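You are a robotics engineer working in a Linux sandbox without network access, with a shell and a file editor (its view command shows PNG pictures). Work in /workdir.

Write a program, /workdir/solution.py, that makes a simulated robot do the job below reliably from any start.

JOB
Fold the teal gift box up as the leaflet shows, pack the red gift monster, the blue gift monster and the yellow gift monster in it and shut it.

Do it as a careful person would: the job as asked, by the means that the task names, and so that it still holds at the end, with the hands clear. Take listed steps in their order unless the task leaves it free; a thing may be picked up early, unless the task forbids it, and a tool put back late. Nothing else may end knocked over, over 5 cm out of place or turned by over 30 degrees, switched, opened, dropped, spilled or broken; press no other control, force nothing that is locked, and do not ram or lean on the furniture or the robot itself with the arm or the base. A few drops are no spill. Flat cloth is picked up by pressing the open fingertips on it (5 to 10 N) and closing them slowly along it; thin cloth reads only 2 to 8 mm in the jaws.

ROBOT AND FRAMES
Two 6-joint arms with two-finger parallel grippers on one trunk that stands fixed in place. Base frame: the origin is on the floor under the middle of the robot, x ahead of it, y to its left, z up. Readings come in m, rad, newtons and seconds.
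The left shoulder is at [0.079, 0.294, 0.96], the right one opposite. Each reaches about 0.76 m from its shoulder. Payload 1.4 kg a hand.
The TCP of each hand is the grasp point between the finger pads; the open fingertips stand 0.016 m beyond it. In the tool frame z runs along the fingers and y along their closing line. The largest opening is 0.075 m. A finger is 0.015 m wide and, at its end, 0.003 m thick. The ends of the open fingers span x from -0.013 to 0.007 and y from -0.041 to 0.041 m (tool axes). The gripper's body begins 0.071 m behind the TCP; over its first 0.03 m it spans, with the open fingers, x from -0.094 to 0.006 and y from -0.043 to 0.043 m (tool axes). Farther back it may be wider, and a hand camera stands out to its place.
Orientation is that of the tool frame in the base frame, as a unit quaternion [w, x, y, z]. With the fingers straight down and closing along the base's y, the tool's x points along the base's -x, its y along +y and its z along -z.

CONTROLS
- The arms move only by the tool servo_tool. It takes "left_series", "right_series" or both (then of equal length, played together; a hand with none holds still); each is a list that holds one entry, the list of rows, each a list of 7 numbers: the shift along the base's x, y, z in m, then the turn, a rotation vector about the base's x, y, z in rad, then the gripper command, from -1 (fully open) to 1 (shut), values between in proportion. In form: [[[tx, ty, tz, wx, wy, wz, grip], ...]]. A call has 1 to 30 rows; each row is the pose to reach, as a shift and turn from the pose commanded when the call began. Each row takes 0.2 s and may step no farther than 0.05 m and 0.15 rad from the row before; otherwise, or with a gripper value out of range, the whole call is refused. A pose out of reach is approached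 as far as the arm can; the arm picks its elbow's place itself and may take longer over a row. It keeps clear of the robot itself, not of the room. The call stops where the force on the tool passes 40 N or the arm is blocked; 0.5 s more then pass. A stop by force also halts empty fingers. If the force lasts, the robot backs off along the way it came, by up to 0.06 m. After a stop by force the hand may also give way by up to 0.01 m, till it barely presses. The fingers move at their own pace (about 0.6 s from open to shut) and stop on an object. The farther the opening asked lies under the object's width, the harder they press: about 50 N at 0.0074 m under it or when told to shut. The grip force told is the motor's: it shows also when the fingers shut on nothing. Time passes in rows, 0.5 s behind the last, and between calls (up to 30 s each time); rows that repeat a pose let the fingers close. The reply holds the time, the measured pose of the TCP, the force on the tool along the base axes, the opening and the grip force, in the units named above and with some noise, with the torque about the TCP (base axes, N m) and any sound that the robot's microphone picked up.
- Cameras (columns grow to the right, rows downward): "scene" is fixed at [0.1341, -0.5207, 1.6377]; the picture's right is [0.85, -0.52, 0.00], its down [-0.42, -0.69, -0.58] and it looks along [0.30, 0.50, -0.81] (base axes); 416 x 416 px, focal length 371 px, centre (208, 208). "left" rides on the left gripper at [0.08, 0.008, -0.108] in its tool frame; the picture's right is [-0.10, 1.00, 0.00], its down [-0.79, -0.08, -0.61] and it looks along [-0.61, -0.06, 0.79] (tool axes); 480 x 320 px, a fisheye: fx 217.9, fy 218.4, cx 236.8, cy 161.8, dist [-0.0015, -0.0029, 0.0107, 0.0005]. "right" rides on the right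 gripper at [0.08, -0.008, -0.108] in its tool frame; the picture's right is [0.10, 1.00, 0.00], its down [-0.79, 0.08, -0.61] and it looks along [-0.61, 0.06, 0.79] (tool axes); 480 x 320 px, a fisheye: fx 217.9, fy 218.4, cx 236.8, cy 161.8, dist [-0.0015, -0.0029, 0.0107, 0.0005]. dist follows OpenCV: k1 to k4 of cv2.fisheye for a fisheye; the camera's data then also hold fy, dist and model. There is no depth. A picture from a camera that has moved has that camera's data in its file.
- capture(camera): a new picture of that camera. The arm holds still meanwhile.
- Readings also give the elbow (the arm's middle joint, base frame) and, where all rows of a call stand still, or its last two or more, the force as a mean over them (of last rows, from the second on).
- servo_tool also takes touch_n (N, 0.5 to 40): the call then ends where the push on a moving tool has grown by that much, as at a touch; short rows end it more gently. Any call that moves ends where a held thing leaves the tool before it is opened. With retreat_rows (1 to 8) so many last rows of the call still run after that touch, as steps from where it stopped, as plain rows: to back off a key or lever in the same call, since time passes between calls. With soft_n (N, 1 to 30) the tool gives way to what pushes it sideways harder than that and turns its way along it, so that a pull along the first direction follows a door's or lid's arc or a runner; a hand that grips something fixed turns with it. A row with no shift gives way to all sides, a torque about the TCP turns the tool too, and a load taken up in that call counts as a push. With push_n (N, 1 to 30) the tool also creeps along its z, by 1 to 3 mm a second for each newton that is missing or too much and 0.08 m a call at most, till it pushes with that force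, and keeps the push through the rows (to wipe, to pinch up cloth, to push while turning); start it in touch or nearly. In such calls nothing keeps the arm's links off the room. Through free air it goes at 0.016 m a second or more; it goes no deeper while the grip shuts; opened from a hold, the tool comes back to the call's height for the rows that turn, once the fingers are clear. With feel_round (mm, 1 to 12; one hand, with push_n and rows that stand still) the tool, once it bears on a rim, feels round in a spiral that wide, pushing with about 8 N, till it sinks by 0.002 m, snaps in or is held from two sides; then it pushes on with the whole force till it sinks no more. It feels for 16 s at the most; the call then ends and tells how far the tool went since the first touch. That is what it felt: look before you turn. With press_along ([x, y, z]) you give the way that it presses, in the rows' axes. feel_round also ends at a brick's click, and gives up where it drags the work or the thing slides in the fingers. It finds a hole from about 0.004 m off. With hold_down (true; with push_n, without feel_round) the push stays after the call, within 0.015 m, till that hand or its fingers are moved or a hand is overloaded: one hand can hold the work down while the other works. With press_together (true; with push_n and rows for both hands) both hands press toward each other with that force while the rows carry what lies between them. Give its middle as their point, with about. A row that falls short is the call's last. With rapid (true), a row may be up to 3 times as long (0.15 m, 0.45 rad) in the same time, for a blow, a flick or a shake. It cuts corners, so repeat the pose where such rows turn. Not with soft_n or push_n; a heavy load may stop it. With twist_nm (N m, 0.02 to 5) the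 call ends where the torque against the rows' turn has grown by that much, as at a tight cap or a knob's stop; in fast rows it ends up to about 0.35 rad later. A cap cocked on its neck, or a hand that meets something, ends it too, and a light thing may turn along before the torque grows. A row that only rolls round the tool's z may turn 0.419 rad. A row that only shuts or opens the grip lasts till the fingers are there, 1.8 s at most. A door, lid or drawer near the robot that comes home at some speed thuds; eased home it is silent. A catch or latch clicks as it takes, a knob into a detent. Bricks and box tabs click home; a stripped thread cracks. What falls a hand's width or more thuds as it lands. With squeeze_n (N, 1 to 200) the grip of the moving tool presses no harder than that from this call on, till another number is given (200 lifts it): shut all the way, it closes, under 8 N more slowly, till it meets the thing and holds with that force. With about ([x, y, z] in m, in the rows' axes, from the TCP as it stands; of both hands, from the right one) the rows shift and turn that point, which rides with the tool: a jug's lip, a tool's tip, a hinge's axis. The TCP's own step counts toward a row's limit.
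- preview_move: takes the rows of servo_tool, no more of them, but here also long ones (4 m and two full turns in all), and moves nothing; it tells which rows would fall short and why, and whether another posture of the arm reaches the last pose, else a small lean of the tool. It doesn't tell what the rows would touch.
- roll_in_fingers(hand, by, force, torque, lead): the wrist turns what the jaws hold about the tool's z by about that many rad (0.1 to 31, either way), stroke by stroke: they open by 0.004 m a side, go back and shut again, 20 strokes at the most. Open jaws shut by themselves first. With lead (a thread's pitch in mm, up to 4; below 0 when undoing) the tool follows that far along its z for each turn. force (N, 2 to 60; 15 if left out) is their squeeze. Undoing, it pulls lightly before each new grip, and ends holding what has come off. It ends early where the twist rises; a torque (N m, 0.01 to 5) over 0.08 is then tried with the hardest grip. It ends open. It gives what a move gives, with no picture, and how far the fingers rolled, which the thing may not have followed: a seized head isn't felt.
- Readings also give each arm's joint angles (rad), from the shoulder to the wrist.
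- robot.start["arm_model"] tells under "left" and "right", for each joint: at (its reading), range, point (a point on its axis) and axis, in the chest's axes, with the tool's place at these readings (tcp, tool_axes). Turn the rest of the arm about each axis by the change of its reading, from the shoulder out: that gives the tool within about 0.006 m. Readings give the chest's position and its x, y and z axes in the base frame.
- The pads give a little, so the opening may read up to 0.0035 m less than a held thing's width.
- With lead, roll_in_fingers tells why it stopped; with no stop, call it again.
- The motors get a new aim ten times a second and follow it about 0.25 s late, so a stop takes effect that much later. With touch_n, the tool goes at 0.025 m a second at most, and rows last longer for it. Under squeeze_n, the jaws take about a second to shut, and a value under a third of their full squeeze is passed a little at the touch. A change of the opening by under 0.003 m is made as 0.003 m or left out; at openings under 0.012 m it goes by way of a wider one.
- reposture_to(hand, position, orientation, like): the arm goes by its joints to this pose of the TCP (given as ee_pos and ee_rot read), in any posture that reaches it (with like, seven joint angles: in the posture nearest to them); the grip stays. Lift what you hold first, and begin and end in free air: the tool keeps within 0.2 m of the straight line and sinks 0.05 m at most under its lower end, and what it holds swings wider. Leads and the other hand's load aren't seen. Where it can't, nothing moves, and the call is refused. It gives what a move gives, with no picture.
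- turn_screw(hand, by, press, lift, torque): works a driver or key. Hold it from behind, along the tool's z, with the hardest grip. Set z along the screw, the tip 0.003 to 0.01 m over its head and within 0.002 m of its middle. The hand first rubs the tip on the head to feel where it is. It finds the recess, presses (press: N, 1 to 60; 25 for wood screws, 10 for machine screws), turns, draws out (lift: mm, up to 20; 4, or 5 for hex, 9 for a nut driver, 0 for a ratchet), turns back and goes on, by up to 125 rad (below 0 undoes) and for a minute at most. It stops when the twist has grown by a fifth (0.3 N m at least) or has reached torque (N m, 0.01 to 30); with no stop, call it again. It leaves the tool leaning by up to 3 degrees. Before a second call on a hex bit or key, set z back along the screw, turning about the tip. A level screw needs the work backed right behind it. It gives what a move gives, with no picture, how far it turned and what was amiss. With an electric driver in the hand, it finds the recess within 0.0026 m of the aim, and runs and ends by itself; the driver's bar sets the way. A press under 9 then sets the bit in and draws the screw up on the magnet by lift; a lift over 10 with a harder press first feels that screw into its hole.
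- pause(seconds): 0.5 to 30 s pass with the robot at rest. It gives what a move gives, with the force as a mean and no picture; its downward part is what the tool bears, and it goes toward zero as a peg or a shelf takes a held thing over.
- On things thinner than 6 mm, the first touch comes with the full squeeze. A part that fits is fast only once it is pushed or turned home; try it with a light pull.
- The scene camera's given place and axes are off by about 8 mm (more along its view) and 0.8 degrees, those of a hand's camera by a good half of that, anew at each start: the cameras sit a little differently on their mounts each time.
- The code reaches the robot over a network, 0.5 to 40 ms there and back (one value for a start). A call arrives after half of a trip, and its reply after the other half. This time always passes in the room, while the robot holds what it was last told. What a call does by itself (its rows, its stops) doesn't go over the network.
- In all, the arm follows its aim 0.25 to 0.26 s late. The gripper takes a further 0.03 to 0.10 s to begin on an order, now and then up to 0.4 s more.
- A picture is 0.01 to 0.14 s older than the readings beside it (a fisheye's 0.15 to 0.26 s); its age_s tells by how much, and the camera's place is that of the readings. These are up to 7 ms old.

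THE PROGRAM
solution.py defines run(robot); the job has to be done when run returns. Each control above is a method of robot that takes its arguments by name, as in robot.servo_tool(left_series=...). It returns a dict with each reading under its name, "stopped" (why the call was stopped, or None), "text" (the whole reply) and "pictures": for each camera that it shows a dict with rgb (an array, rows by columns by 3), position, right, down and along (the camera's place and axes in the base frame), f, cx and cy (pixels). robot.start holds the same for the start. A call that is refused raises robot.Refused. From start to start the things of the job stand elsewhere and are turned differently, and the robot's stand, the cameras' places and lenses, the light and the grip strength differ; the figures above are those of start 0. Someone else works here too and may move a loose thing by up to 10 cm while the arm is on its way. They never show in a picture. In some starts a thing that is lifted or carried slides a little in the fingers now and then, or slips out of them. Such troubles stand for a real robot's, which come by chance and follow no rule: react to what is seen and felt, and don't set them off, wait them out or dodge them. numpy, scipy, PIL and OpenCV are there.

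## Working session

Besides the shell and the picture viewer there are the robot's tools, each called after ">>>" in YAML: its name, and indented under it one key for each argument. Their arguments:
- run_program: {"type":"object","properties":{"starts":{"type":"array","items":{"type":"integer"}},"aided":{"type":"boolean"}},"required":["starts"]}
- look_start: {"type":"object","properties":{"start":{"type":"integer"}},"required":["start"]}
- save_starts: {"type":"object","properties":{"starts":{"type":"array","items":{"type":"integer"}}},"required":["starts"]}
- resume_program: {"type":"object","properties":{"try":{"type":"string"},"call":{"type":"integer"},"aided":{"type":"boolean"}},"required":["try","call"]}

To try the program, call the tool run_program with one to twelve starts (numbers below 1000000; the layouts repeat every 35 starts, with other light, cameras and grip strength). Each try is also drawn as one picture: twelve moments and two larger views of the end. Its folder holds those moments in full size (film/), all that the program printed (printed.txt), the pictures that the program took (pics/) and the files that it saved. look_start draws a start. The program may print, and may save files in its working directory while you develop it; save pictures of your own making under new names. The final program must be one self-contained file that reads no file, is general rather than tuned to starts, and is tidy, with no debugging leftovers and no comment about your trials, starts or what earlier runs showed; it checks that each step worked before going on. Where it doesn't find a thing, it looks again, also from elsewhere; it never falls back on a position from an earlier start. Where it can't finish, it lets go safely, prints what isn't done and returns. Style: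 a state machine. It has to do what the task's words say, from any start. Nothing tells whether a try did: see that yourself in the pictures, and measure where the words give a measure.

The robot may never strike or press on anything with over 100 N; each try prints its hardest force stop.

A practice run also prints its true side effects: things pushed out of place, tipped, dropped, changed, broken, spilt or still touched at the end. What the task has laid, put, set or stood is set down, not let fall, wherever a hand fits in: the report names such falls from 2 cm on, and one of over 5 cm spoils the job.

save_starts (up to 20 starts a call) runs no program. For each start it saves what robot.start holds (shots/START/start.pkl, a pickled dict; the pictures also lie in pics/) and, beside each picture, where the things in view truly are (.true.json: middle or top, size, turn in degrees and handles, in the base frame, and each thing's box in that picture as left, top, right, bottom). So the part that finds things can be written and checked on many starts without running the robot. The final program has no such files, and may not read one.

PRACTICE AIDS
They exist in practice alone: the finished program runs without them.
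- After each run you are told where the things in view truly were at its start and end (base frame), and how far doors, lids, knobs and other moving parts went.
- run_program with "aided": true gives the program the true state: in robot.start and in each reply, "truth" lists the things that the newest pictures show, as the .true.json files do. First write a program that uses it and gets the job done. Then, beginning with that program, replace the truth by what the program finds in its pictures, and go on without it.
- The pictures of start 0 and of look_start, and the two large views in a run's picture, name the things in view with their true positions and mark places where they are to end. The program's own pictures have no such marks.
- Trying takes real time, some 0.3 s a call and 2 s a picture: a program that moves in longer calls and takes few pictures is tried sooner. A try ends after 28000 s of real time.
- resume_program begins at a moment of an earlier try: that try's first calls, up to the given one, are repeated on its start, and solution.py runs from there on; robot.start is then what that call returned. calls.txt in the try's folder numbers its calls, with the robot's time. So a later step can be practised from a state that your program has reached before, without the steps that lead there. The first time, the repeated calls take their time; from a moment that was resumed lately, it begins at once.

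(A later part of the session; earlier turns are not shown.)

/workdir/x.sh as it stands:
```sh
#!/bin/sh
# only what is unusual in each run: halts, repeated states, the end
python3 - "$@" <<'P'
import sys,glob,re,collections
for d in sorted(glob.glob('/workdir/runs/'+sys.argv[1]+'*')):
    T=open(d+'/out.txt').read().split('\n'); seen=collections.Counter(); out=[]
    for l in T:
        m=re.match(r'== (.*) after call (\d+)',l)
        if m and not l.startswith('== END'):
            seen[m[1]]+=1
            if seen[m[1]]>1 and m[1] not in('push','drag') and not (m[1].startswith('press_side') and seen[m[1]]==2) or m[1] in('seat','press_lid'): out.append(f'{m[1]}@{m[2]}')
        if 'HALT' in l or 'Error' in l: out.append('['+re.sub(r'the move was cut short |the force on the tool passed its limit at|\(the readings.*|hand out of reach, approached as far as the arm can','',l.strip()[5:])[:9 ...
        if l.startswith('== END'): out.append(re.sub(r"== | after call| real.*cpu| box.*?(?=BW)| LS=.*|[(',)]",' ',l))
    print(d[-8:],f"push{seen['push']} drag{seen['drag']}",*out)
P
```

>>> run_program:
  starts: [117,137,123,131,136,141,143,120]
  aided: true

```text
start 117: the program ran to its end; ended at 698 s after 448 calls; force stops 0; side effects: none; picture: runs/104_start117/film.png
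truly, at the start (base frame, m): teal gift box middle [0.449, 0.198, 0.741], turned -65.0 degrees; gift monster middle [0.576, -0.101, 0.76], turned 97.0 degrees; teal gift box inside top [0.451, 0.199, 0.743], turned -65.0 degrees; gift monster middle [0.495, -0.111, 0.759], turned 97.0 degrees; gift monster middle [0.416, -0.121, 0.76], turned 97.0 degrees; teal gift box inner wall middle [0.31, 0.133, 0.741], turned to -0.0 degrees (shut 90.0, open 0.0); teal gift box wall top middle [0.334, 0.144, 0.741], turned to -0.0 degrees (shut 90.0, open 0.0); teal gift box front wall middle [0.36, 0.156, 0.741], turned to -0.0 degrees (shut 90.0, open 0.0); teal gift box left front ear middle [0.31, 0.259, 0.741], turned to -0.0 degrees (shut 90.0, open 0.0); teal gift box left side middle [0.401, 0.301, 0.741], turned to 0.0 degrees (shut 90.0, open 0.0); teal gift box right front ear middle [0.407, 0.053, 0.741], turned to -0.0 degrees (shut 90.0, open 0.0); teal gift box right side middle [0.498, 0.096, 0.741], turned to 0.0 degrees (shut 90.0, open 0.0); teal gift box back wall middle [0.538, 0.241, 0.741], turned to -0.0 degrees (shut 90.0, open 0.0); teal gift box left back ear middle [0.489, 0.343, 0.741], turned to 0.0 degrees (shut 90.0, open 0.0); teal gift box right back ear middle [0.586, 0.138, 0.741], turned to 0.0 degrees (shut 90.0, open 0.0); orange jumper middle [0.663, -0.437, 0.769], its own corners (two of the hem, then the upper outer ends) [[0.769, -0.444, 0.744], [0.565, -0.508, 0.743], [0.609, -0.448, 0.743], [0.66, -0.386, 0.743]], the middle of its top edge [0.694, -0.492, 0.741], 17% lying open
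truly, at the end (base frame, m): teal gift box wall top middle [0.419, -0.012, 0.791], turned to 85.4 degrees (shut 90.0, open 0.0); teal gift box front wall middle [0.419, -0.015, 0.766], turned to 89.4 degrees (shut 90.0, open 0.0); teal gift box inner wall middle [0.419, -0.008, 0.767], turned to 93.7 degrees (shut 90.0, open 0.0); teal gift box back wall middle [0.426, 0.134, 0.766], turned to 87.6 degrees (shut 90.0, open 0.0); teal gift box lid middle [0.423, 0.066, 0.787], turned to 95.1 degrees (shut 90.0, open 0.0); teal gift box left side middle [0.334, 0.063, 0.766], turned to 89.7 degrees (shut 90.0, open 0.0); teal gift box left lid wing middle [0.34, 0.068, 0.768], turned to 94.0 degrees (shut 90.0, open 0.0); gift tray middle [0.496, -0.111, 0.745], turned 97.0 degrees; teal gift box right side middle [0.511, 0.055, 0.766], turned to 90.8 degrees (shut 90.0, open 0.0)
truly, parts that move: teal gift box inner wall turns from 90 (shut) to 0 (open) degrees: -0 at the start, -0 to 109.5 on the way, 93.7 at the end; teal gift box wall top turns from 90 (shut) to 0 (open) degrees: -0 at the start, -0 to 98.2 on the way, 85.4 at the end; teal gift box front wall turns from 90 (shut) to 0 (open) degrees: -0 at the start, -0 to 90.6 on the way, 89.4 at the end; teal gift box left front ear turns from 90 (shut) to 0 (open) degrees: -0 at the start, -78.6 to 172 on the way, 89.6 at the end; teal gift box left side turns from 90 (shut) to 0 (open) degrees: 0 at the start, -2.9 to 161 on the way, 89.7 at the end; teal gift box right front ear turns from 90 (shut) to 0 (open) degrees: -0 at the start, -77.8 to 172 on the way, 89.6 at the end; teal gift box right side turns from 90 (shut) to 0 (open) degrees: 0 at the start, -0.1 to 160.7 on the way, 90.8 at the end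; teal gift box back wall turns from 90 (shut) to 0 (open) degrees: -0 at the start, -2 to 90.5 on the way, 87.6 at the end

start 137: the program ran to its end; ended at 410 s after 252 calls; force stops 0; side effects: none; picture: runs/104_start137/film.png
truly, at the start (base frame, m): teal gift box middle [0.437, 0.214, 0.741], turned 10.0 degrees; gift monster middle [0.258, -0.001, 0.76], turned -164.0 degrees; teal gift box inside top [0.437, 0.216, 0.743], turned 10.0 degrees; gift monster middle [0.281, -0.079, 0.759], turned -164.0 degrees; gift monster middle [0.304, -0.156, 0.76], turned -164.0 degrees; gift tray middle [0.281, -0.078, 0.745], turned -164.0 degrees; teal gift box left front ear middle [0.343, 0.096, 0.741], turned to -0.0 degrees (shut 90.0, open 0.0); teal gift box left side middle [0.325, 0.195, 0.741], turned to 0.0 degrees (shut 90.0, open 0.0); teal gift box left back ear middle [0.309, 0.292, 0.741], turned to 0.0 degrees (shut 90.0, open 0.0); teal gift box inner wall middle [0.464, 0.063, 0.741], turned to -0.0 degrees (shut 90.0, open 0.0); teal gift box wall top middle [0.459, 0.09, 0.741], turned to -0.0 degrees (shut 90.0, open 0.0); teal gift box front wall middle [0.454, 0.117, 0.741], turned to -0.0 degrees (shut 90.0, open 0.0); teal gift box back wall middle [0.42, 0.312, 0.741], turned to -0.0 degrees (shut 90.0, open 0.0); teal gift box left lid wing middle [0.302, 0.389, 0.741], turned to 0.0 degrees (shut 90.0, open 0.0); teal gift box lid middle [0.404, 0.404, 0.741], turned to 0.0 degrees (shut 90.0, open 0.0); teal gift box right side middle [0.549, 0.234, 0.741], turned to 0.0 degrees (shut 90.0, open 0.0)
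truly, at the end (base frame, m): teal gift box middle [0.364, 0.219, 0.742], turned -80.0 degrees; gift monster middle [0.258, -0.001, 0.76], turned -164.0 degrees; teal gift box inside top [0.366, 0.219, 0.743], turned -80.0 degrees; gift monster middle [0.281, -0.079, 0.759], turned -164.0 degrees; gift monster middle [0.304, -0.156, 0.76], turned -164.0 degrees; teal gift box right side middle [0.383, 0.106, 0.742], turned to 1.3 degrees (shut 90.0, open 0.0); teal gift box left back ear middle [0.442, 0.347, 0.742], turned to -0.0 degrees (shut 90.0, open 0.0); teal gift box left side middle [0.346, 0.331, 0.742], turned to 0.8 degrees (shut 90.0, open 0.0); teal gift box right front ear middle [0.285, 0.09, 0.742], turned to 0.1 degrees (shut 90.0, open 0.0); teal gift box right back ear middle [0.48, 0.123, 0.742], turned to 0.1 degrees (shut 90.0, open 0.0); teal gift box back wall middle [0.462, 0.235, 0.742], turned to -0.1 degrees (shut 90.0, open 0.0); teal gift box left lid wing middle [0.54, 0.352, 0.742], turned to 0.1 degrees (shut 90.0, open 0.0); teal gift box left front ear middle [0.247, 0.314, 0.742], turned to -0.1 degrees (shut 90.0, open 0.0); teal gift box front wall middle [0.267, 0.202, 0.742], turned to -0.0 degrees (shut 90.0, open 0.0); teal gift box wall top middle [0.239, 0.198, 0.742], turned to 0.0 degrees (shut 90.0, open 0.0); gift tray middle [0.281, -0.078, 0.745], turned -164.0 degrees
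truly, parts that move: teal gift box left front ear turns from 90 (shut) to 0 (open) degrees: -0 at the start, -0.1 to 0.1 on the way, -0.1 at the end; teal gift box left side turns from 90 (shut) to 0 (open) degrees: 0 at the start, 0 to 1 on the way, 0.8 at the end; teal gift box left back ear turns from 90 (shut) to 0 (open) degrees: 0 at the start, 0 to 0.2 on the way, -0 at the end; teal gift box inner wall turns from 90 (shut) to 0 (open) degrees: -0 at the start, -0 to -0 on the way, 0 at the end; teal gift box wall top turns from 90 (shut) to 0 (open) degrees: -0 at the start, -0 to -0 on the way, 0 at the end; teal gift box front wall turns from 90 (shut) to 0 (open) degrees: -0 at the start, -0 to 0.2 on the way, -0 at the end; teal gift box back wall turns from 90 (shut) to 0 (open) degrees: -0 at the start, -0.1 to 1.5 on the way, -0.1 at the end; teal gift box left lid wing turns from 90 (shut) to 0 (open) degrees: 0 at the start, 0 to 0.1 on the way, 0.1 at the end

start 123: the program ran to its end; ended at 841 s after 526 calls; force stops 2, the hardest at 40 N; side effects: none; picture: runs/104_start123/film.png
truly, at the start (base frame, m): teal gift box middle [0.415, 0.253, 0.741], turned -105.0 degrees; gift monster middle [0.424, -0.104, 0.76], turned -51.0 degrees; teal gift box inside top [0.416, 0.253, 0.743], turned -105.0 degrees; gift monster middle [0.487, -0.052, 0.759], turned -51.0 degrees; gift monster middle [0.549, -0.002, 0.76], turned -51.0 degrees; teal gift box front wall middle [0.319, 0.279, 0.741], turned to -0.0 degrees (shut 90.0, open 0.0); teal gift box wall top middle [0.292, 0.286, 0.741], turned to -0.0 degrees (shut 90.0, open 0.0); teal gift box right front ear middle [0.289, 0.17, 0.741], turned to -0.0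 degrees (shut 90.0, open 0.0); teal gift box inner wall middle [0.266, 0.293, 0.741], turned to 0.0 degrees (shut 90.0, open 0.0); teal gift box right side middle [0.385, 0.144, 0.741], turned to 0.0 degrees (shut 90.0, open 0.0); teal gift box left front ear middle [0.348, 0.389, 0.741], turned to -0.0 degrees (shut 90.0, open 0.0); teal gift box left side middle [0.444, 0.363, 0.741], turned to 0.0 degrees (shut 90.0, open 0.0); teal gift box back wall middle [0.51, 0.228, 0.741], turned to -0.0 degrees (shut 90.0, open 0.0); teal gift box right back ear middle [0.48, 0.118, 0.741], turned to 0.0 degrees (shut 90.0, open 0.0); teal gift box left back ear middle [0.539, 0.338, 0.741], turned to 0.0 degrees (shut 90.0, open 0.0); teal gift box lid middle [0.6, 0.204, 0.741], turned to 0.0 degrees (shut 90.0, open 0.0)
truly, at the end (base frame, m): teal gift box wall top middle [0.378, 0.045, 0.791], turned to 85.0 degrees (shut 90.0, open 0.0); teal gift box front wall middle [0.378, 0.042, 0.766], turned to 89.4 degrees (shut 90.0, open 0.0); teal gift box inner wall middle [0.379, 0.049, 0.767], turned to 94.1 degrees (shut 90.0, open 0.0); teal gift box back wall middle [0.395, 0.191, 0.766], turned to 87.6 degrees (shut 90.0, open 0.0); teal gift box lid middle [0.387, 0.123, 0.787], turned to 95.1 degrees (shut 90.0, open 0.0); teal gift box left lid wing middle [0.304, 0.13, 0.768], turned to 94.0 degrees (shut 90.0, open 0.0); teal gift box left side middle [0.299, 0.126, 0.766], turned to 91.4 degrees (shut 90.0, open 0.0); gift tray middle [0.486, -0.053, 0.745], turned -51.0 degrees; teal gift box right side middle [0.475, 0.106, 0.766], turned to 89.7 degrees (shut 90.0, open 0.0); orange jumper middle [0.613, -0.337, 0.769], its own corners (two of the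 hem, then the upper outer ends) [[0.719, -0.344, 0.744], [0.515, -0.408, 0.743], [0.559, -0.348, 0.743], [0.61, -0.286, 0.743]], the middle of its top edge [0.644, -0.392, 0.741], 17% lying open
truly, parts that move: teal gift box front wall turns from 90 (shut) to 0 (open) degrees: -0 at the start, -0 to 90.6 on the way, 89.4 at the end; teal gift box wall top turns from 90 (shut) to 0 (open) degrees: -0 at the start, -0.1 to 98.1 on the way, 85 at the end; teal gift box right front ear turns from 90 (shut) to 0 (open) degrees: -0 at the start, -71.3 to 172 on the way, 89.6 at the end; teal gift box inner wall turns from 90 (shut) to 0 (open) degrees: 0 at the start, 0 to 107.1 on the way, 94.1 at the end; teal gift box right side turns from 90 (shut) to 0 (open) degrees: 0 at the start, -0.1 to 158.9 on the way, 89.7 at the end; teal gift box left front ear turns from 90 (shut) to 0 (open) degrees: -0 at the start, -78.9 to 172 on the way, 89.6 at the end; teal gift box left side turns from 90 (shut) to 0 (open) degrees: 0 at the start, 0 to 161.7 on the way, 91.4 at the end; teal gift box back wall turns from 90 (shut) to 0 (open) degrees: -0 at the start, -2.3 to 90.6 on the way, 87.6 at the end

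start 131: the program ran to its end; ended at 838 s after 522 calls; force stops 1, the hardest at 41 N; side effects: none; picture: runs/104_start131/film.png
truly, at the start (base frame, m): teal gift box middle [0.387, 0.177, 0.741], turned 72.0 degrees; gift monster middle [0.319, -0.275, 0.76], turned 27.0 degrees; teal gift box inside top [0.386, 0.177, 0.743], turned 72.0 degrees; gift monster middle [0.283, -0.203, 0.759], turned 27.0 degrees; gift monster middle [0.246, -0.132, 0.76], turned 27.0 degrees; teal gift box left side middle [0.351, 0.069, 0.741], turned to 0.0 degrees (shut 90.0, open 0.0); teal gift box left back ear middle [0.258, 0.1, 0.741], turned to 0.0 degrees (shut 90.0, open 0.0); teal gift box back wall middle [0.294, 0.208, 0.741], turned to -0.0 degrees (shut 90.0, open 0.0); teal gift box left front ear middle [0.446, 0.037, 0.741], turned to -0.0 degrees (shut 90.0, open 0.0); teal gift box left lid wing middle [0.169, 0.141, 0.741], turned to 0.0 degrees (shut 90.0, open 0.0); teal gift box front wall middle [0.481, 0.145, 0.741], turned to -0.0 degrees (shut 90.0, open 0.0); teal gift box wall top middle [0.507, 0.137, 0.741], turned to -0.0 degrees (shut 90.0, open 0.0); gift tray middle [0.283, -0.204, 0.745], turned 27.0 degrees; teal gift box lid middle [0.205, 0.238, 0.741], turned to -0.0 degrees (shut 90.0, open 0.0); teal gift box inner wall middle [0.533, 0.128, 0.741], turned to -0.0 degrees (shut 90.0, open 0.0); teal gift box right side middle [0.423, 0.284, 0.741], turned to -0.0 degrees (shut 90.0, open 0.0)
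truly, at the end (base frame, m): teal gift box wall top middle [0.421, -0.024, 0.791], turned to 82.5 degrees (shut 90.0, open 0.0); teal gift box back wall middle [0.425, 0.122, 0.766], turned to 87.6 degrees (shut 90.0, open 0.0); teal gift box front wall middle [0.421, -0.028, 0.766], turned to 89.5 degrees (shut 90.0, open 0.0); teal gift box inner wall middle [0.422, -0.02, 0.767], turned to 96.5 degrees (shut 90.0, open 0.0); teal gift box lid flap middle [0.422, -0.016, 0.764], turned to 84.8 degrees (shut 90.0, open 0.0); teal gift box lid middle [0.423, 0.054, 0.787], turned to 94.9 degrees (shut 90.0, open 0.0); teal gift box left side middle [0.334, 0.049, 0.766], turned to 90.0 degrees (shut 90.0, open 0.0); teal gift box left lid wing middle [0.34, 0.054, 0.769], turned to 94.1 degrees (shut 90.0, open 0.0); gift tray middle [0.283, -0.204, 0.745], turned 27.0 degrees; teal gift box right side middle [0.512, 0.045, 0.766], turned to 90.9 degrees (shut 90.0, open 0.0); gift box leaflet middle [0.779, 0.17, 0.873], turned -93.0 degrees
truly, parts that move: teal gift box left side turns from 90 (shut) to 0 (open) degrees: 0 at the start, -0.1 to 161.7 on the way, 90 at the end; teal gift box left back ear turns from 90 (shut) to 0 (open) degrees: 0 at the start, -78.9 to 172.1 on the way, 89.4 at the end; teal gift box back wall turns from 90 (shut) to 0 (open) degrees: -0 at the start, -1.8 to 90.5 on the way, 87.6 at the end; teal gift box left front ear turns from 90 (shut) to 0 (open) degrees: -0 at the start, -78.8 to 172 on the way, 89.6 at the end; teal gift box left lid wing turns from 90 (shut) to 0 (open) degrees: 0 at the start, 0 to 172 on the way, 94.1 at the end; teal gift box front wall turns from 90 (shut) to 0 (open) degrees: -0 at the start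, -0 to 90.7 on the way, 89.5 at the end; teal gift box wall top turns from 90 (shut) to 0 (open) degrees: -0 at the start, -0 to 96.7 on the way, 82.5 at the end; teal gift box lid turns from 90 (shut) to 0 (open) degrees: -0 at the start, -0.8 to 94.9 on the way, 94.9 at the end

start 136: the program ran to its end; ended at 736 s after 462 calls; force stops 0; side effects: none; picture: runs/104_start136/film.png
truly, at the start (base frame, m): teal gift box middle [0.481, 0.178, 0.741], turned -63.0 degrees; gift monster middle [0.649, -0.056, 0.76], turned 139.0 degrees; teal gift box inside top [0.483, 0.179, 0.743], turned -63.0 degrees; gift monster middle [0.596, -0.118, 0.759], turned 139.0 degrees; gift monster middle [0.544, -0.178, 0.76], turned 139.0 degrees; teal gift box left front ear middle [0.341, 0.235, 0.741], turned to -0.0 degrees (shut 90.0, open 0.0); teal gift box inner wall middle [0.343, 0.109, 0.741], turned to -0.0 degrees (shut 90.0, open 0.0); teal gift box wall top middle [0.368, 0.121, 0.741], turned to -0.0 degrees (shut 90.0, open 0.0); teal gift box front wall middle [0.393, 0.134, 0.741], turned to -0.0 degrees (shut 90.0, open 0.0); teal gift box left side middle [0.43, 0.279, 0.741], turned to 0.0 degrees (shut 90.0, open 0.0); teal gift box right front ear middle [0.442, 0.032, 0.741], turned to -0.0 degrees (shut 90.0, open 0.0); teal gift box right side middle [0.532, 0.076, 0.741], turned to 0.0 degrees (shut 90.0, open 0.0); teal gift box left back ear middle [0.518, 0.323, 0.741], turned to 0.0 degrees (shut 90.0, open 0.0); teal gift box back wall middle [0.569, 0.222, 0.741], turned to -0.0 degrees (shut 90.0, open 0.0); teal gift box right back ear middle [0.62, 0.12, 0.741], turned to 0.0 degrees (shut 90.0, open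 0.0)
truly, at the end (base frame, m): teal gift box wall top middle [0.379, -0.032, 0.791], turned to 83.5 degrees (shut 90.0, open 0.0); teal gift box front wall middle [0.379, -0.036, 0.766], turned to 89.5 degrees (shut 90.0, open 0.0); teal gift box back wall middle [0.404, 0.112, 0.766], turned to 87.6 degrees (shut 90.0, open 0.0); teal gift box inner wall middle [0.38, -0.029, 0.767], turned to 95.6 degrees (shut 90.0, open 0.0); teal gift box lid middle [0.393, 0.044, 0.788], turned to 94.8 degrees (shut 90.0, open 0.0); teal gift box left lid wing middle [0.31, 0.056, 0.769], turned to 93.2 degrees (shut 90.0, open 0.0); teal gift box left side middle [0.304, 0.053, 0.766], turned to 91.3 degrees (shut 90.0, open 0.0); teal gift box right side middle [0.479, 0.022, 0.766], turned to 90.0 degrees (shut 90.0, open 0.0); gift tray middle [0.597, -0.116, 0.745], turned 139.0 degrees
truly, parts that move: teal gift box left front ear turns from 90 (shut) to 0 (open) degrees: -0 at the start, -78.5 to 172 on the way, 89.6 at the end; teal gift box inner wall turns from 90 (shut) to 0 (open) degrees: -0 at the start, -0 to 109.8 on the way, 95.6 at the end; teal gift box wall top turns from 90 (shut) to 0 (open) degrees: -0 at the start, -0 to 98.6 on the way, 83.5 at the end; teal gift box front wall turns from 90 (shut) to 0 (open) degrees: -0 at the start, -0 to 90.7 on the way, 89.5 at the end; teal gift box left side turns from 90 (shut) to 0 (open) degrees: 0 at the start, -2.8 to 160.9 on the way, 91.3 at the end; teal gift box right front ear turns from 90 (shut) to 0 (open) degrees: -0 at the start, -76.7 to 172 on the way, 89.6 at the end; teal gift box right side turns from 90 (shut) to 0 (open) degrees: 0 at the start, -0.1 to 160.4 on the way, 90 at the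 end; teal gift box left back ear turns from 90 (shut) to 0 (open) degrees: 0 at the start, -78.5 to 172.1 on the way, 89.5 at the end

start 141: the program ran to its end; ended at 725 s after 459 calls; force stops 0; side effects: none; picture: runs/104_start141/film.png
truly, at the start (base frame, m): teal gift box middle [0.364, 0.164, 0.741], turned -69.0 degrees; gift monster middle [0.279, -0.219, 0.76], turned -54.0 degrees; teal gift box inside top [0.366, 0.165, 0.743], turned -69.0 degrees; gift monster middle [0.344, -0.171, 0.759], turned -54.0 degrees; gift monster middle [0.409, -0.123, 0.76], turned -54.0 degrees; gift tray middle [0.344, -0.171, 0.745], turned -54.0 degrees; teal gift box front wall middle [0.272, 0.128, 0.741], turned to -0.0 degrees (shut 90.0, open 0.0); teal gift box wall top middle [0.246, 0.118, 0.741], turned to -0.0 degrees (shut 90.0, open 0.0); teal gift box inner wall middle [0.221, 0.108, 0.741], turned to -0.0 degrees (shut 90.0, open 0.0); teal gift box right front ear middle [0.313, 0.022, 0.741], turned to -0.0 degrees (shut 90.0, open 0.0); teal gift box left front ear middle [0.23, 0.233, 0.741], turned to -0.0 degrees (shut 90.0, open 0.0); teal gift box left side middle [0.323, 0.27, 0.741], turned to 0.0 degrees (shut 90.0, open 0.0); teal gift box right side middle [0.406, 0.058, 0.741], turned to 0.0 degrees (shut 90.0, open 0.0); teal gift box back wall middle [0.456, 0.2, 0.741], turned to -0.0 degrees (shut 90.0, open 0.0); teal gift box left back ear middle [0.414, 0.305, 0.741], turned to 0.0 degrees (shut 90.0, open 0.0); teal gift box right back ear middle [0.497, 0.094, 0.741], turned to 0.0 degrees (shut 90.0, open 0.0)
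truly, at the end (base frame, m): teal gift box wall top middle [0.415, -0.01, 0.791], turned to 84.8 degrees (shut 90.0, open 0.0); teal gift box front wall middle [0.415, -0.014, 0.766], turned to 89.4 degrees (shut 90.0, open 0.0); teal gift box back wall middle [0.417, 0.136, 0.766], turned to 87.6 degrees (shut 90.0, open 0.0); teal gift box inner wall middle [0.415, -0.006, 0.767], turned to 94.3 degrees (shut 90.0, open 0.0); teal gift box lid middle [0.416, 0.068, 0.788], turned to 94.7 degrees (shut 90.0, open 0.0); gift tray middle [0.344, -0.171, 0.745], turned -54.0 degrees; teal gift box left side middle [0.328, 0.062, 0.766], turned to 91.2 degrees (shut 90.0, open 0.0); teal gift box left lid wing middle [0.333, 0.067, 0.769], turned to 93.8 degrees (shut 90.0, open 0.0); teal gift box right side middle [0.505, 0.059, 0.766], turned to 90.3 degrees (shut 90.0, open 0.0)
truly, parts that move: teal gift box front wall turns from 90 (shut) to 0 (open) degrees: -0 at the start, -0 to 90.7 on the way, 89.4 at the end; teal gift box wall top turns from 90 (shut) to 0 (open) degrees: -0 at the start, -0 to 97.4 on the way, 84.8 at the end; teal gift box inner wall turns from 90 (shut) to 0 (open) degrees: -0 at the start, -0 to 105.9 on the way, 94.3 at the end; teal gift box right front ear turns from 90 (shut) to 0 (open) degrees: -0 at the start, -75.2 to 172 on the way, 89.6 at the end; teal gift box left front ear turns from 90 (shut) to 0 (open) degrees: -0 at the start, -77.9 to 172 on the way, 89.6 at the end; teal gift box left side turns from 90 (shut) to 0 (open) degrees: 0 at the start, -2.9 to 160.8 on the way, 91.2 at the end; teal gift box right side turns from 90 (shut) to 0 (open) degrees: 0 at the start, -0.1 to 159.9 on the way, 90.3 at the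 end; teal gift box back wall turns from 90 (shut) to 0 (open) degrees: -0 at the start, -1.8 to 90.5 on the way, 87.6 at the end

start 143: the program ran to its end; ended at 762 s after 490 calls; force stops 2, the hardest at 40 N; side effects: none; picture: runs/104_start143/film.png
truly, at the start (base frame, m): teal gift box middle [0.519, 0.165, 0.741], turned 4.0 degrees; gift monster middle [0.462, -0.144, 0.76], turned -133.0 degrees; teal gift box inside top [0.519, 0.167, 0.743], turned 4.0 degrees; gift monster middle [0.52, -0.2, 0.759], turned -133.0 degrees; gift monster middle [0.579, -0.254, 0.76], turned -133.0 degrees; teal gift box left side middle [0.405, 0.157, 0.741], turned to 0.0 degrees (shut 90.0, open 0.0); teal gift box left front ear middle [0.413, 0.057, 0.741], turned to -0.0 degrees (shut 90.0, open 0.0); teal gift box left back ear middle [0.398, 0.255, 0.741], turned to 0.0 degrees (shut 90.0, open 0.0); teal gift box front wall middle [0.526, 0.067, 0.741], turned to -0.0 degrees (shut 90.0, open 0.0); teal gift box wall top middle [0.528, 0.039, 0.741], turned to -0.0 degrees (shut 90.0, open 0.0); teal gift box inner wall middle [0.53, 0.012, 0.741], turned to -0.0 degrees (shut 90.0, open 0.0); teal gift box left lid wing middle [0.402, 0.353, 0.741], turned to 0.0 degrees (shut 90.0, open 0.0); teal gift box back wall middle [0.512, 0.264, 0.741], turned to -0.0 degrees (shut 90.0, open 0.0); gift tray middle [0.52, -0.199, 0.745], turned -133.0 degrees; teal gift box lid middle [0.505, 0.357, 0.741], turned to 0.0 degrees (shut 90.0, open 0.0)
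truly, at the end (base frame, m): teal gift box wall top middle [0.422, -0.03, 0.791], turned to 84.3 degrees (shut 90.0, open 0.0); teal gift box front wall middle [0.422, -0.033, 0.766], turned to 89.5 degrees (shut 90.0, open 0.0); teal gift box back wall middle [0.432, 0.116, 0.766], turned to 87.6 degrees (shut 90.0, open 0.0); teal gift box inner wall middle [0.423, -0.026, 0.767], turned to 95.0 degrees (shut 90.0, open 0.0); teal gift box lid middle [0.428, 0.048, 0.787], turned to 95.1 degrees (shut 90.0, open 0.0); teal gift box left lid wing middle [0.345, 0.051, 0.768], turned to 93.9 degrees (shut 90.0, open 0.0); teal gift box left side middle [0.338, 0.047, 0.766], turned to 89.9 degrees (shut 90.0, open 0.0); teal gift box right side middle [0.516, 0.035, 0.766], turned to 90.3 degrees (shut 90.0, open 0.0); gift tray middle [0.52, -0.199, 0.745], turned -133.0 degrees
truly, parts that move: teal gift box left side turns from 90 (shut) to 0 (open) degrees: 0 at the start, -2.7 to 161.3 on the way, 89.9 at the end; teal gift box left front ear turns from 90 (shut) to 0 (open) degrees: -0 at the start, -78.9 to 172 on the way, 89.6 at the end; teal gift box left back ear turns from 90 (shut) to 0 (open) degrees: 0 at the start, -78.9 to 172.1 on the way, 89.4 at the end; teal gift box front wall turns from 90 (shut) to 0 (open) degrees: -0 at the start, -0 to 90.6 on the way, 89.5 at the end; teal gift box wall top turns from 90 (shut) to 0 (open) degrees: -0 at the start, -0 to 98.6 on the way, 84.3 at the end; teal gift box inner wall turns from 90 (shut) to 0 (open) degrees: -0 at the start, -0 to 109 on the way, 95 at the end; teal gift box left lid wing turns from 90 (shut) to 0 (open) degrees: 0 at the start, 0 to 172 on the way, 93.9 at the end; teal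 gift box back wall turns from 90 (shut) to 0 (open) degrees: -0 at the start, -2 to 90.5 on the way, 87.6 at the end

start 120: the program ran to its end; ended at 769 s after 473 calls; force stops 0; side effects: none; picture: runs/104_start120/film.png
truly, at the start (base frame, m): teal gift box middle [0.329, 0.015, 0.741], turned -14.0 degrees; gift monster middle [0.328, -0.256, 0.76], turned -69.0 degrees; teal gift box inside top [0.329, 0.016, 0.743], turned -14.0 degrees; gift monster middle [0.403, -0.227, 0.759], turned -69.0 degrees; gift monster middle [0.478, -0.198, 0.76], turned -69.0 degrees; teal gift box left side middle [0.218, 0.042, 0.741], turned to -0.0 degrees (shut 90.0, open 0.0); teal gift box back wall middle [0.352, 0.11, 0.741], turned to -0.0 degrees (shut 90.0, open 0.0); teal gift box left back ear middle [0.242, 0.137, 0.741], turned to 0.0 degrees (shut 90.0, open 0.0); teal gift box front wall middle [0.305, -0.081, 0.741], turned to -0.0 degrees (shut 90.0, open 0.0); gift tray middle [0.403, -0.227, 0.745], turned -69.0 degrees; teal gift box left front ear middle [0.194, -0.055, 0.741], turned to -0.0 degrees (shut 90.0, open 0.0); teal gift box wall top middle [0.298, -0.108, 0.741], turned to -0.0 degrees (shut 90.0, open 0.0); teal gift box right side middle [0.439, -0.013, 0.741], turned to 0.0 degrees (shut 90.0, open 0.0); teal gift box inner wall middle [0.291, -0.135, 0.741], turned to -0.0 degrees (shut 90.0, open 0.0); teal gift box right back ear middle [0.462, 0.083, 0.741], turned to 0.0 degrees (shut 90.0, open 0.0); teal gift box lid middle [0.375, 0.201, 0.741], turned to 0.0 degrees (shut 90.0, open 0.0)
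truly, at the end (base frame, m): teal gift box wall top middle [0.405, -0.043, 0.791], turned to 85.1 degrees (shut 90.0, open 0.0); teal gift box front wall middle [0.405, -0.047, 0.766], turned to 89.4 degrees (shut 90.0, open 0.0); teal gift box inner wall middle [0.406, -0.039, 0.767], turned to 94.1 degrees (shut 90.0, open 0.0); teal gift box back wall middle [0.417, 0.103, 0.766], turned to 87.5 degrees (shut 90.0, open 0.0); teal gift box lid flap middle [0.406, -0.035, 0.767], turned to 85.8 degrees (shut 90.0, open 0.0); teal gift box lid middle [0.412, 0.035, 0.789], turned to 93.9 degrees (shut 90.0, open 0.0); teal gift box left lid wing middle [0.329, 0.039, 0.77], turned to 94.0 degrees (shut 90.0, open 0.0); teal gift box left side middle [0.322, 0.035, 0.766], turned to 90.0 degrees (shut 90.0, open 0.0); gift tray middle [0.403, -0.227, 0.745], turned -69.0 degrees; teal gift box right side middle [0.5, 0.021, 0.766], turned to 90.2 degrees (shut 90.0, open 0.0)
truly, parts that move: teal gift box left side turns from 90 (shut) to 0 (open) degrees: -0 at the start, -2.8 to 160.8 on the way, 90 at the end; teal gift box back wall turns from 90 (shut) to 0 (open) degrees: -0 at the start, -1.8 to 90.6 on the way, 87.5 at the end; teal gift box left back ear turns from 90 (shut) to 0 (open) degrees: 0 at the start, -77.9 to 172.1 on the way, 89.4 at the end; teal gift box front wall turns from 90 (shut) to 0 (open) degrees: -0 at the start, -0 to 90.6 on the way, 89.4 at the end; teal gift box left front ear turns from 90 (shut) to 0 (open) degrees: -0 at the start, -77.9 to 172.1 on the way, 89.6 at the end; teal gift box wall top turns from 90 (shut) to 0 (open) degrees: -0 at the start, -0.1 to 98.3 on the way, 85.1 at the end; teal gift box right side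 turns from 90 (shut) to 0 (open) degrees: 0 at the start, -0.1 to 160 on the way, 90.2 at the end; teal gift box inner wall turns from 90 (shut) to 0 (open) degrees: -0 at the start, -0 to 111.6 on the way, 94.1 at the end
```

```bash
cd /workdir; ./x.sh 104; echo; cut -c1-230 runs/104_start137/out.txt | sed -n 1,140p
```

```text
start117 push1 drag4 back_wall@321 [398 the yellow monster is not where it was] pack yellow@405  END   done     448 t=698.4 =55 BW=88 LID=95 LF=85 
start120 push5 drag3 back_wall@360  END   done     473 t=768.5 =66 BW=88 LID=94 LF=86 
start123 push2 drag5 [87 (stopped in row 9 (left hand):  40 N ] [206 (stopped in row 5 (right hand):  40 N ] fold_ear right back@215 [315 the right hand cannot reach [484. 100. 834.]] raise_wings@322 back_wall@383 [448 the right hand cannot reach [449. 123. 855.]] [484 (stopped in row 6 (left hand): the arm was blocked; the commanded pose is now the meas] shut@493 [498 (stopped in row 8 (left hand): the arm was blocked; the commanded pose is now the meas] shut@507  END   done     526 t=841.2 =163 BW=88 LID=95 LF=85 
start131 push5 drag3 [145 (stopped in row 2 (right hand):  41 N ] turn_ear right front@225 [294 (right : row 1 (row 1: the arm is stretched; short by 0.034 m and 0.07 rad))] front_wall@303 back_wall@409  END   done     522 t=838.3 =88 BW=88 LID=95 LF=85 
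start136 push1 drag4 back_wall@329 [385 the right hand cannot reach [592. -89. 847.]] [388 the right hand cannot look at [398.  46. 806.]] pack blue@395  END   done     462 t=736.4 =97 BW=88 LID=95 LF=85 
start137 push17 drag0 [86 the left hand would meet the trunk at [333. 341. 797.]] raise_sides@93 [102 the left hand would meet the trunk at [333. 334. 794.]] [113 the right hand would meet the trunk at [228.  90. 776.]] [124 the right hand would meet the trunk at [228.  89. 776.]] [135 the right hand would meet the trunk at [228.  89. 776.]] [146 the right hand would meet the trunk at [228.  90. 776.]] [157 the right hand would meet the trunk at [229.  89. 756.]] [168 the right hand would meet the trunk at [228.  90. 776.]] [179 the right hand would meet the trunk at [229.  89. 756.]] [190 the right hand would meet the trunk at [228.  89. 776.]] [201 the right hand would meet the trunk at [229.  89. 776.]] [212 the right hand would meet the trunk at [229.  89. 776.]] [223 the right hand would meet the trunk at [228.  89. 776.]] [234 the right hand would meet the trunk at [228.  89. 776.]] [245 the right hand would meet the trunk at [228.  89. 776.]]  END   push     252 t=409.8 =101 box [364 219 742] -80 t0 
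start141 push2 drag4 turn_ear left front@132 back_wall@346  END   done     459 t=724.8 =53 BW=88 LID=95 LF=85 
start143 push4 drag4 [29 (stopped in row 5 (left hand):  40 N ] [66 (stopped in row 18 (left hand):  40 N ] back_wall@377  END   done     490 t=761.9 =50 BW=88 LID=95 LF=84 

== survey after call 0 t=0.0
  0 SIGHT [ 8.8 -5.9 -1.2] 248421 0  | 
  5 SIGHT [17.5  0.6 -0. ] 201069 0  | 
 10 SIGHT [ 1.3  3.9 -0.9] 238175 0  | 
 15 SIGHT [-3.2 -4.2 -1.6] 177289 0  | 
 20 SIGHT [ 8.1 -0.2 -1. ] 182251 4  | 
table {'tray': array([275., -85., -75.]), 'edge': np.int64(185), 'wall': np.int64(775), 'foot': array([747.5, 722.5])}
 24 LOOK [-0.8 -8.5 -1.2] 172218 0  | box [437 214 741] 10 t0 
== push after call 24 t=22.6
 28 READY [-4.6 -8.4 -1.4] 55557 0  | 
 29 down [-104  135    0] [ 67.  24. -31.] -> [495. 240. -23.] goal [368 220 -83]: L tip(-129 144 7) err(-5 -1 7) F(0 0 -4) g0.0 | box [437 214 741] 10 t0 
 30 pushed: L tip(57 195 7) err(8 1 0) F(2 -0 -2) g0.0 | box [510 253 741] -20 t0 
 35 LOOK [ 1.5 -8.8 -1.6] 161074 0  | box [509 252 741] -19 t0 
== push after call 35 t=64.7
 39 READY [  1.7 -13.2  -1.8] 11608 7  | 
 40 down [144 -85   0] [-108.   30.  -32.] -> [420. 305. -53.] goal [368 220 -83]: L tip(158 -86 10) err(-7 -1 10) F(6 0 -9) g0.0 | box [509 252 741] -19 t0 
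 41 pushed: L tip(-35 -115 8) err(-3 3 -2) F(-3 -0 -1) g0.0 | box [414 324 742] -46 t0 
 46 LOOK [ 1.8 -8.4 -1.4] 138652 0  | box [414 324 742] -46 t0 
== push after call 46 t=86.7
 50 READY [ 2.3 -6.1 -1.7] 27725 1  | 
 51 down [-86 263   0] [  35. -101.  -34.] -> [366. 224. -82.] goal [368 220 -83]: L tip(-105 268 9) err(-2 -9 10) F(1 4 -9) g0.0 | box [414 324 742] -46 t0 
 52 pushed: L tip(122 152 11) err(8 -13 1) F(1 -1 -1) g0.0 | box [364 224 741] -82 t0 
 57 LOOK [-1.1 -6.4 -1.4] 129442 0  | box [363 223 742] -82 t0 
== study after call 57 t=109.0
 61 SIGHT [-4.5 -5.6 -2.5] 81395 3  | 
 65 SIGHT [-2.7 -7.  -1.2] 120087 0  | 
 69 SIGHT [-4.1 -6.9 -1.1] 122933 0  | 
 73 SIGHT [-5.3 -7.7 -1.3] 100136 0  | 
    [18.6  2.3  2.3 -8.  22.4 41.2 -3.2 -2.3 -2.8  0.1 -1.7 -7.2]
    [-36.1  11.7  17.4  48.1 -18.5  55.3   0.8   1.6  -3.1  -6.   -4.4   6.2]
    [  0.    0.    0.    0.    0.    0.    2.2  -0.2 -19.   10.9  10.3  24.4]
    chi [[20, 5, 0], [4, 7, 0], [7, 2, 0], [11, 3, 0], [31, 9, 0], [10, 1], [5, 10], [1, 3], [4, 4]]
 73 CALIBRATED [-2.2 -3.2 -1.3] 0 0  | 
 77 LOOK [-0.6 -3.4 -1.4] 131053 0  | box [363 223 742] -82 t0 
== raise_sides after call 77 t=131.5
 81 READY [-2.8 -3.5 -1.4] 104974 6  | 
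 82 push: L tip(-106 -10 5) err(-4 -5 1) F(8 0 -2) g75.1 R tip(119 -3 0) err(-0 -8 -3) F(-2 2 -17) g0.0 | box [364 225 741] -82 t0 
 83 scoop [-136.   -1.   19.]: L tip(-100 -13 23) err(5 -2 -3) F(6 0 3) g75.1 | box [364 225 748] -82 t4 RS=4
 84 scoop [-136.   -3.   19.]: L tip(-100 -14 20) err(5 -4 -2) F(6 -1 3) g75.1 | box [363 224 748] -82 t4 RS=4
 85 scoop [-137.   -3.   21.]: L tip(-100 -6 27) err(4 -4 -1) F(5 -1 3) g75.1 | box [363 224 748] -82 t4 RS=4
 86 scoop [-140.   -4.   20.]: L tip(-106 -7 37) err(2 -5 -2) F(2 -2 3) g75.1 | box [363 224 749] -82 t5 RS=4
   HALT 86 the left hand would meet the trunk at [333. 341. 797.] 
 93 LOOK [-0.6 -3.6 -1.6] 132647 0  | box [363 221 742] -81 t0 
== raise_sides after call 93 t=151.4
 97 READY [-2.6 -3.2 -1.6] 105598 15  | 
 98 push: L tip(-105 -10 4) err(-3 -5 0) F(8 0 -2) g75.1 R tip(120 -3 0) err(-0 -8 -3) F(-2 2 -17) g0.0 | box [364 223 741] -81 t0 
 99 scoop [-136.   -1.   18.]: L tip(-100 -12 23) err(6 -2 -3) F(6 0 4) g75.1 | box [364 222 748] -81 t4 RS=4
100 scoop [-135.   -3.   19.]: L tip(-99 -14 19) err(6 -4 -2) F(5 -2 4) g75.1 | box [363 222 748] -81 t4 RS=4
101 scoop [-136.   -3.   20.]: L tip(-99 -6 26) err(5 -5 -2) F(4 -2 3) g75.1 | box [363 222 749] -81 t5 RS=4
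102 scoop [-140.   -4.   20.]: L tip(-106 -6 37) err(2 -4 -1) F(2 -1 1) g75.1 | box [363 221 749] -81 t5 RS=5
   HALT 102 the left hand would meet the trunk at [333. 334. 794.] 
109 LOOK [-0.9 -4.2 -1.8] 133433 0  | box [364 219 742] -80 t0 
== push after call 109 t=171.9
113 READY [-2.5 -1.4 -1.7] 49540 0  | 
   HALT 113 the right hand would meet the trunk at [228.  90. 776.] 
120 LOOK [ 1.3 -4.5 -1.7] 116188 0  | box [364 219 742] -80 t0 
== push after call 120 t=211.2
124 READY [-2.  -1.6 -1.7] 49434 0  | 
   HALT 124 the right hand would meet the trunk at [228.  89. 776.] 
131 LOOK [ 1.3 -5.  -1.7] 115448 0  | box [364 219 742] -80 t0 
== push after call 131 t=227.7
135 READY [-2.6 -1.5 -1.7] 50075 0  | 
   HALT 135 the right hand would meet the trunk at [228.  89. 776.] 
142 LOOK [ 1.2 -4.1 -1.7] 116163 0  | box [364 219 742] -80 t0 
== push after call 142 t=244.2
146 READY [-2.4 -1.4 -1.7] 49769 0  | 
   HALT 146 the right hand would meet the trunk at [228.  90. 776.] 
153 LOOK [ 1.5 -4.4 -1.7] 116686 0  | box [364 219 742] -80 t0 
== push after call 153 t=260.8
157 READY [-1.7 -1.8 -1.7] 48954 0  | 
   HALT 157 the right hand would meet the trunk at [229.  89. 756.] 
164 LOOK [ 0.9 -4.4 -1.8] 115971 0  | box [364 219 742] -80 t0 
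== push after call 164 t=277.4
168 READY [-3.  -1.3 -1.7] 49445 0  | 
   HALT 168 the right hand would meet the trunk at [228.  90. 776.] 
175 LOOK [ 1.6 -4.6 -1.8] 116730 0  | box [364 219 742] -80 t0 
== push after call 175 t=294.4
179 READY [-1.9 -1.8 -1.7] 50469 0  | 
   HALT 179 the right hand would meet the trunk at [229.  89. 756.] 
186 LOOK [ 1.3 -4.3 -1.7] 116236 0  | box [364 219 742] -80 t0 
== push after call 186 t=311.1
190 READY [-2.6 -1.4 -1.7] 50016 0  | 
   HALT 190 the right hand would meet the trunk at [228.  89. 776.] 
197 LOOK [ 1.6 -4.5 -1.8] 116315 0  | box [364 219 742] -80 t0 
== push after call 197 t=327.7
201 READY [-2.  -1.7 -1.7] 49676 0  | 
   HALT 201 the right hand would meet the trunk at [229.  89. 776.] 
208 LOOK [ 1.2 -4.3 -1.7] 116299 0  | box [364 219 742] -80 t0 
== push after call 208 t=344.1
212 READY [-1.9 -2.  -1.7] 49542 0  | 
   HALT 212 the right hand would meet the trunk at [229.  89. 776.] 
219 LOOK [ 1.7 -4.7 -1.7] 115946 0 LBE:-4/-0 | box [364 219 742] -80 t0 
== push after call 219 t=360.5
223 READY [-2.5 -1.6 -1.7] 49100 0 LBE:-4/-0 | 
   HALT 223 the right hand would meet the trunk at [228.  89. 776.] 
230 LOOK [ 1.8 -4.4 -1.8] 116282 0 LBE:-4/-0 | box [364 219 742] -80 t0 
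== push after call 230 t=376.9
234 READY [-2.3 -1.7 -1.7] 49904 0 LBE:-4/-0 | 
   HALT 234 the right hand would meet the trunk at [228.  89. 776.] 
241 LOOK [ 1.6 -4.5 -1.7] 115936 0 LBE:-4/-0 | box [364 219 742] -80 t0 
== push after call 241 t=393.3
245 READY [-2.1 -1.7 -1.7] 49642 0 LBE:-4/-0 | 
   HALT 245 the right hand would meet the trunk at [228.  89. 776.] 
252 LOOK [ 1.6 -4.4 -1.7] 116493 0 LBE:-4/-0 | box [364 219 742] -80 t0 
== push after call 252 t=409.8
== END ('push',) after call 252 t=409.8 real=835 cpu=101 box [364 219 742] -80 t0 
```

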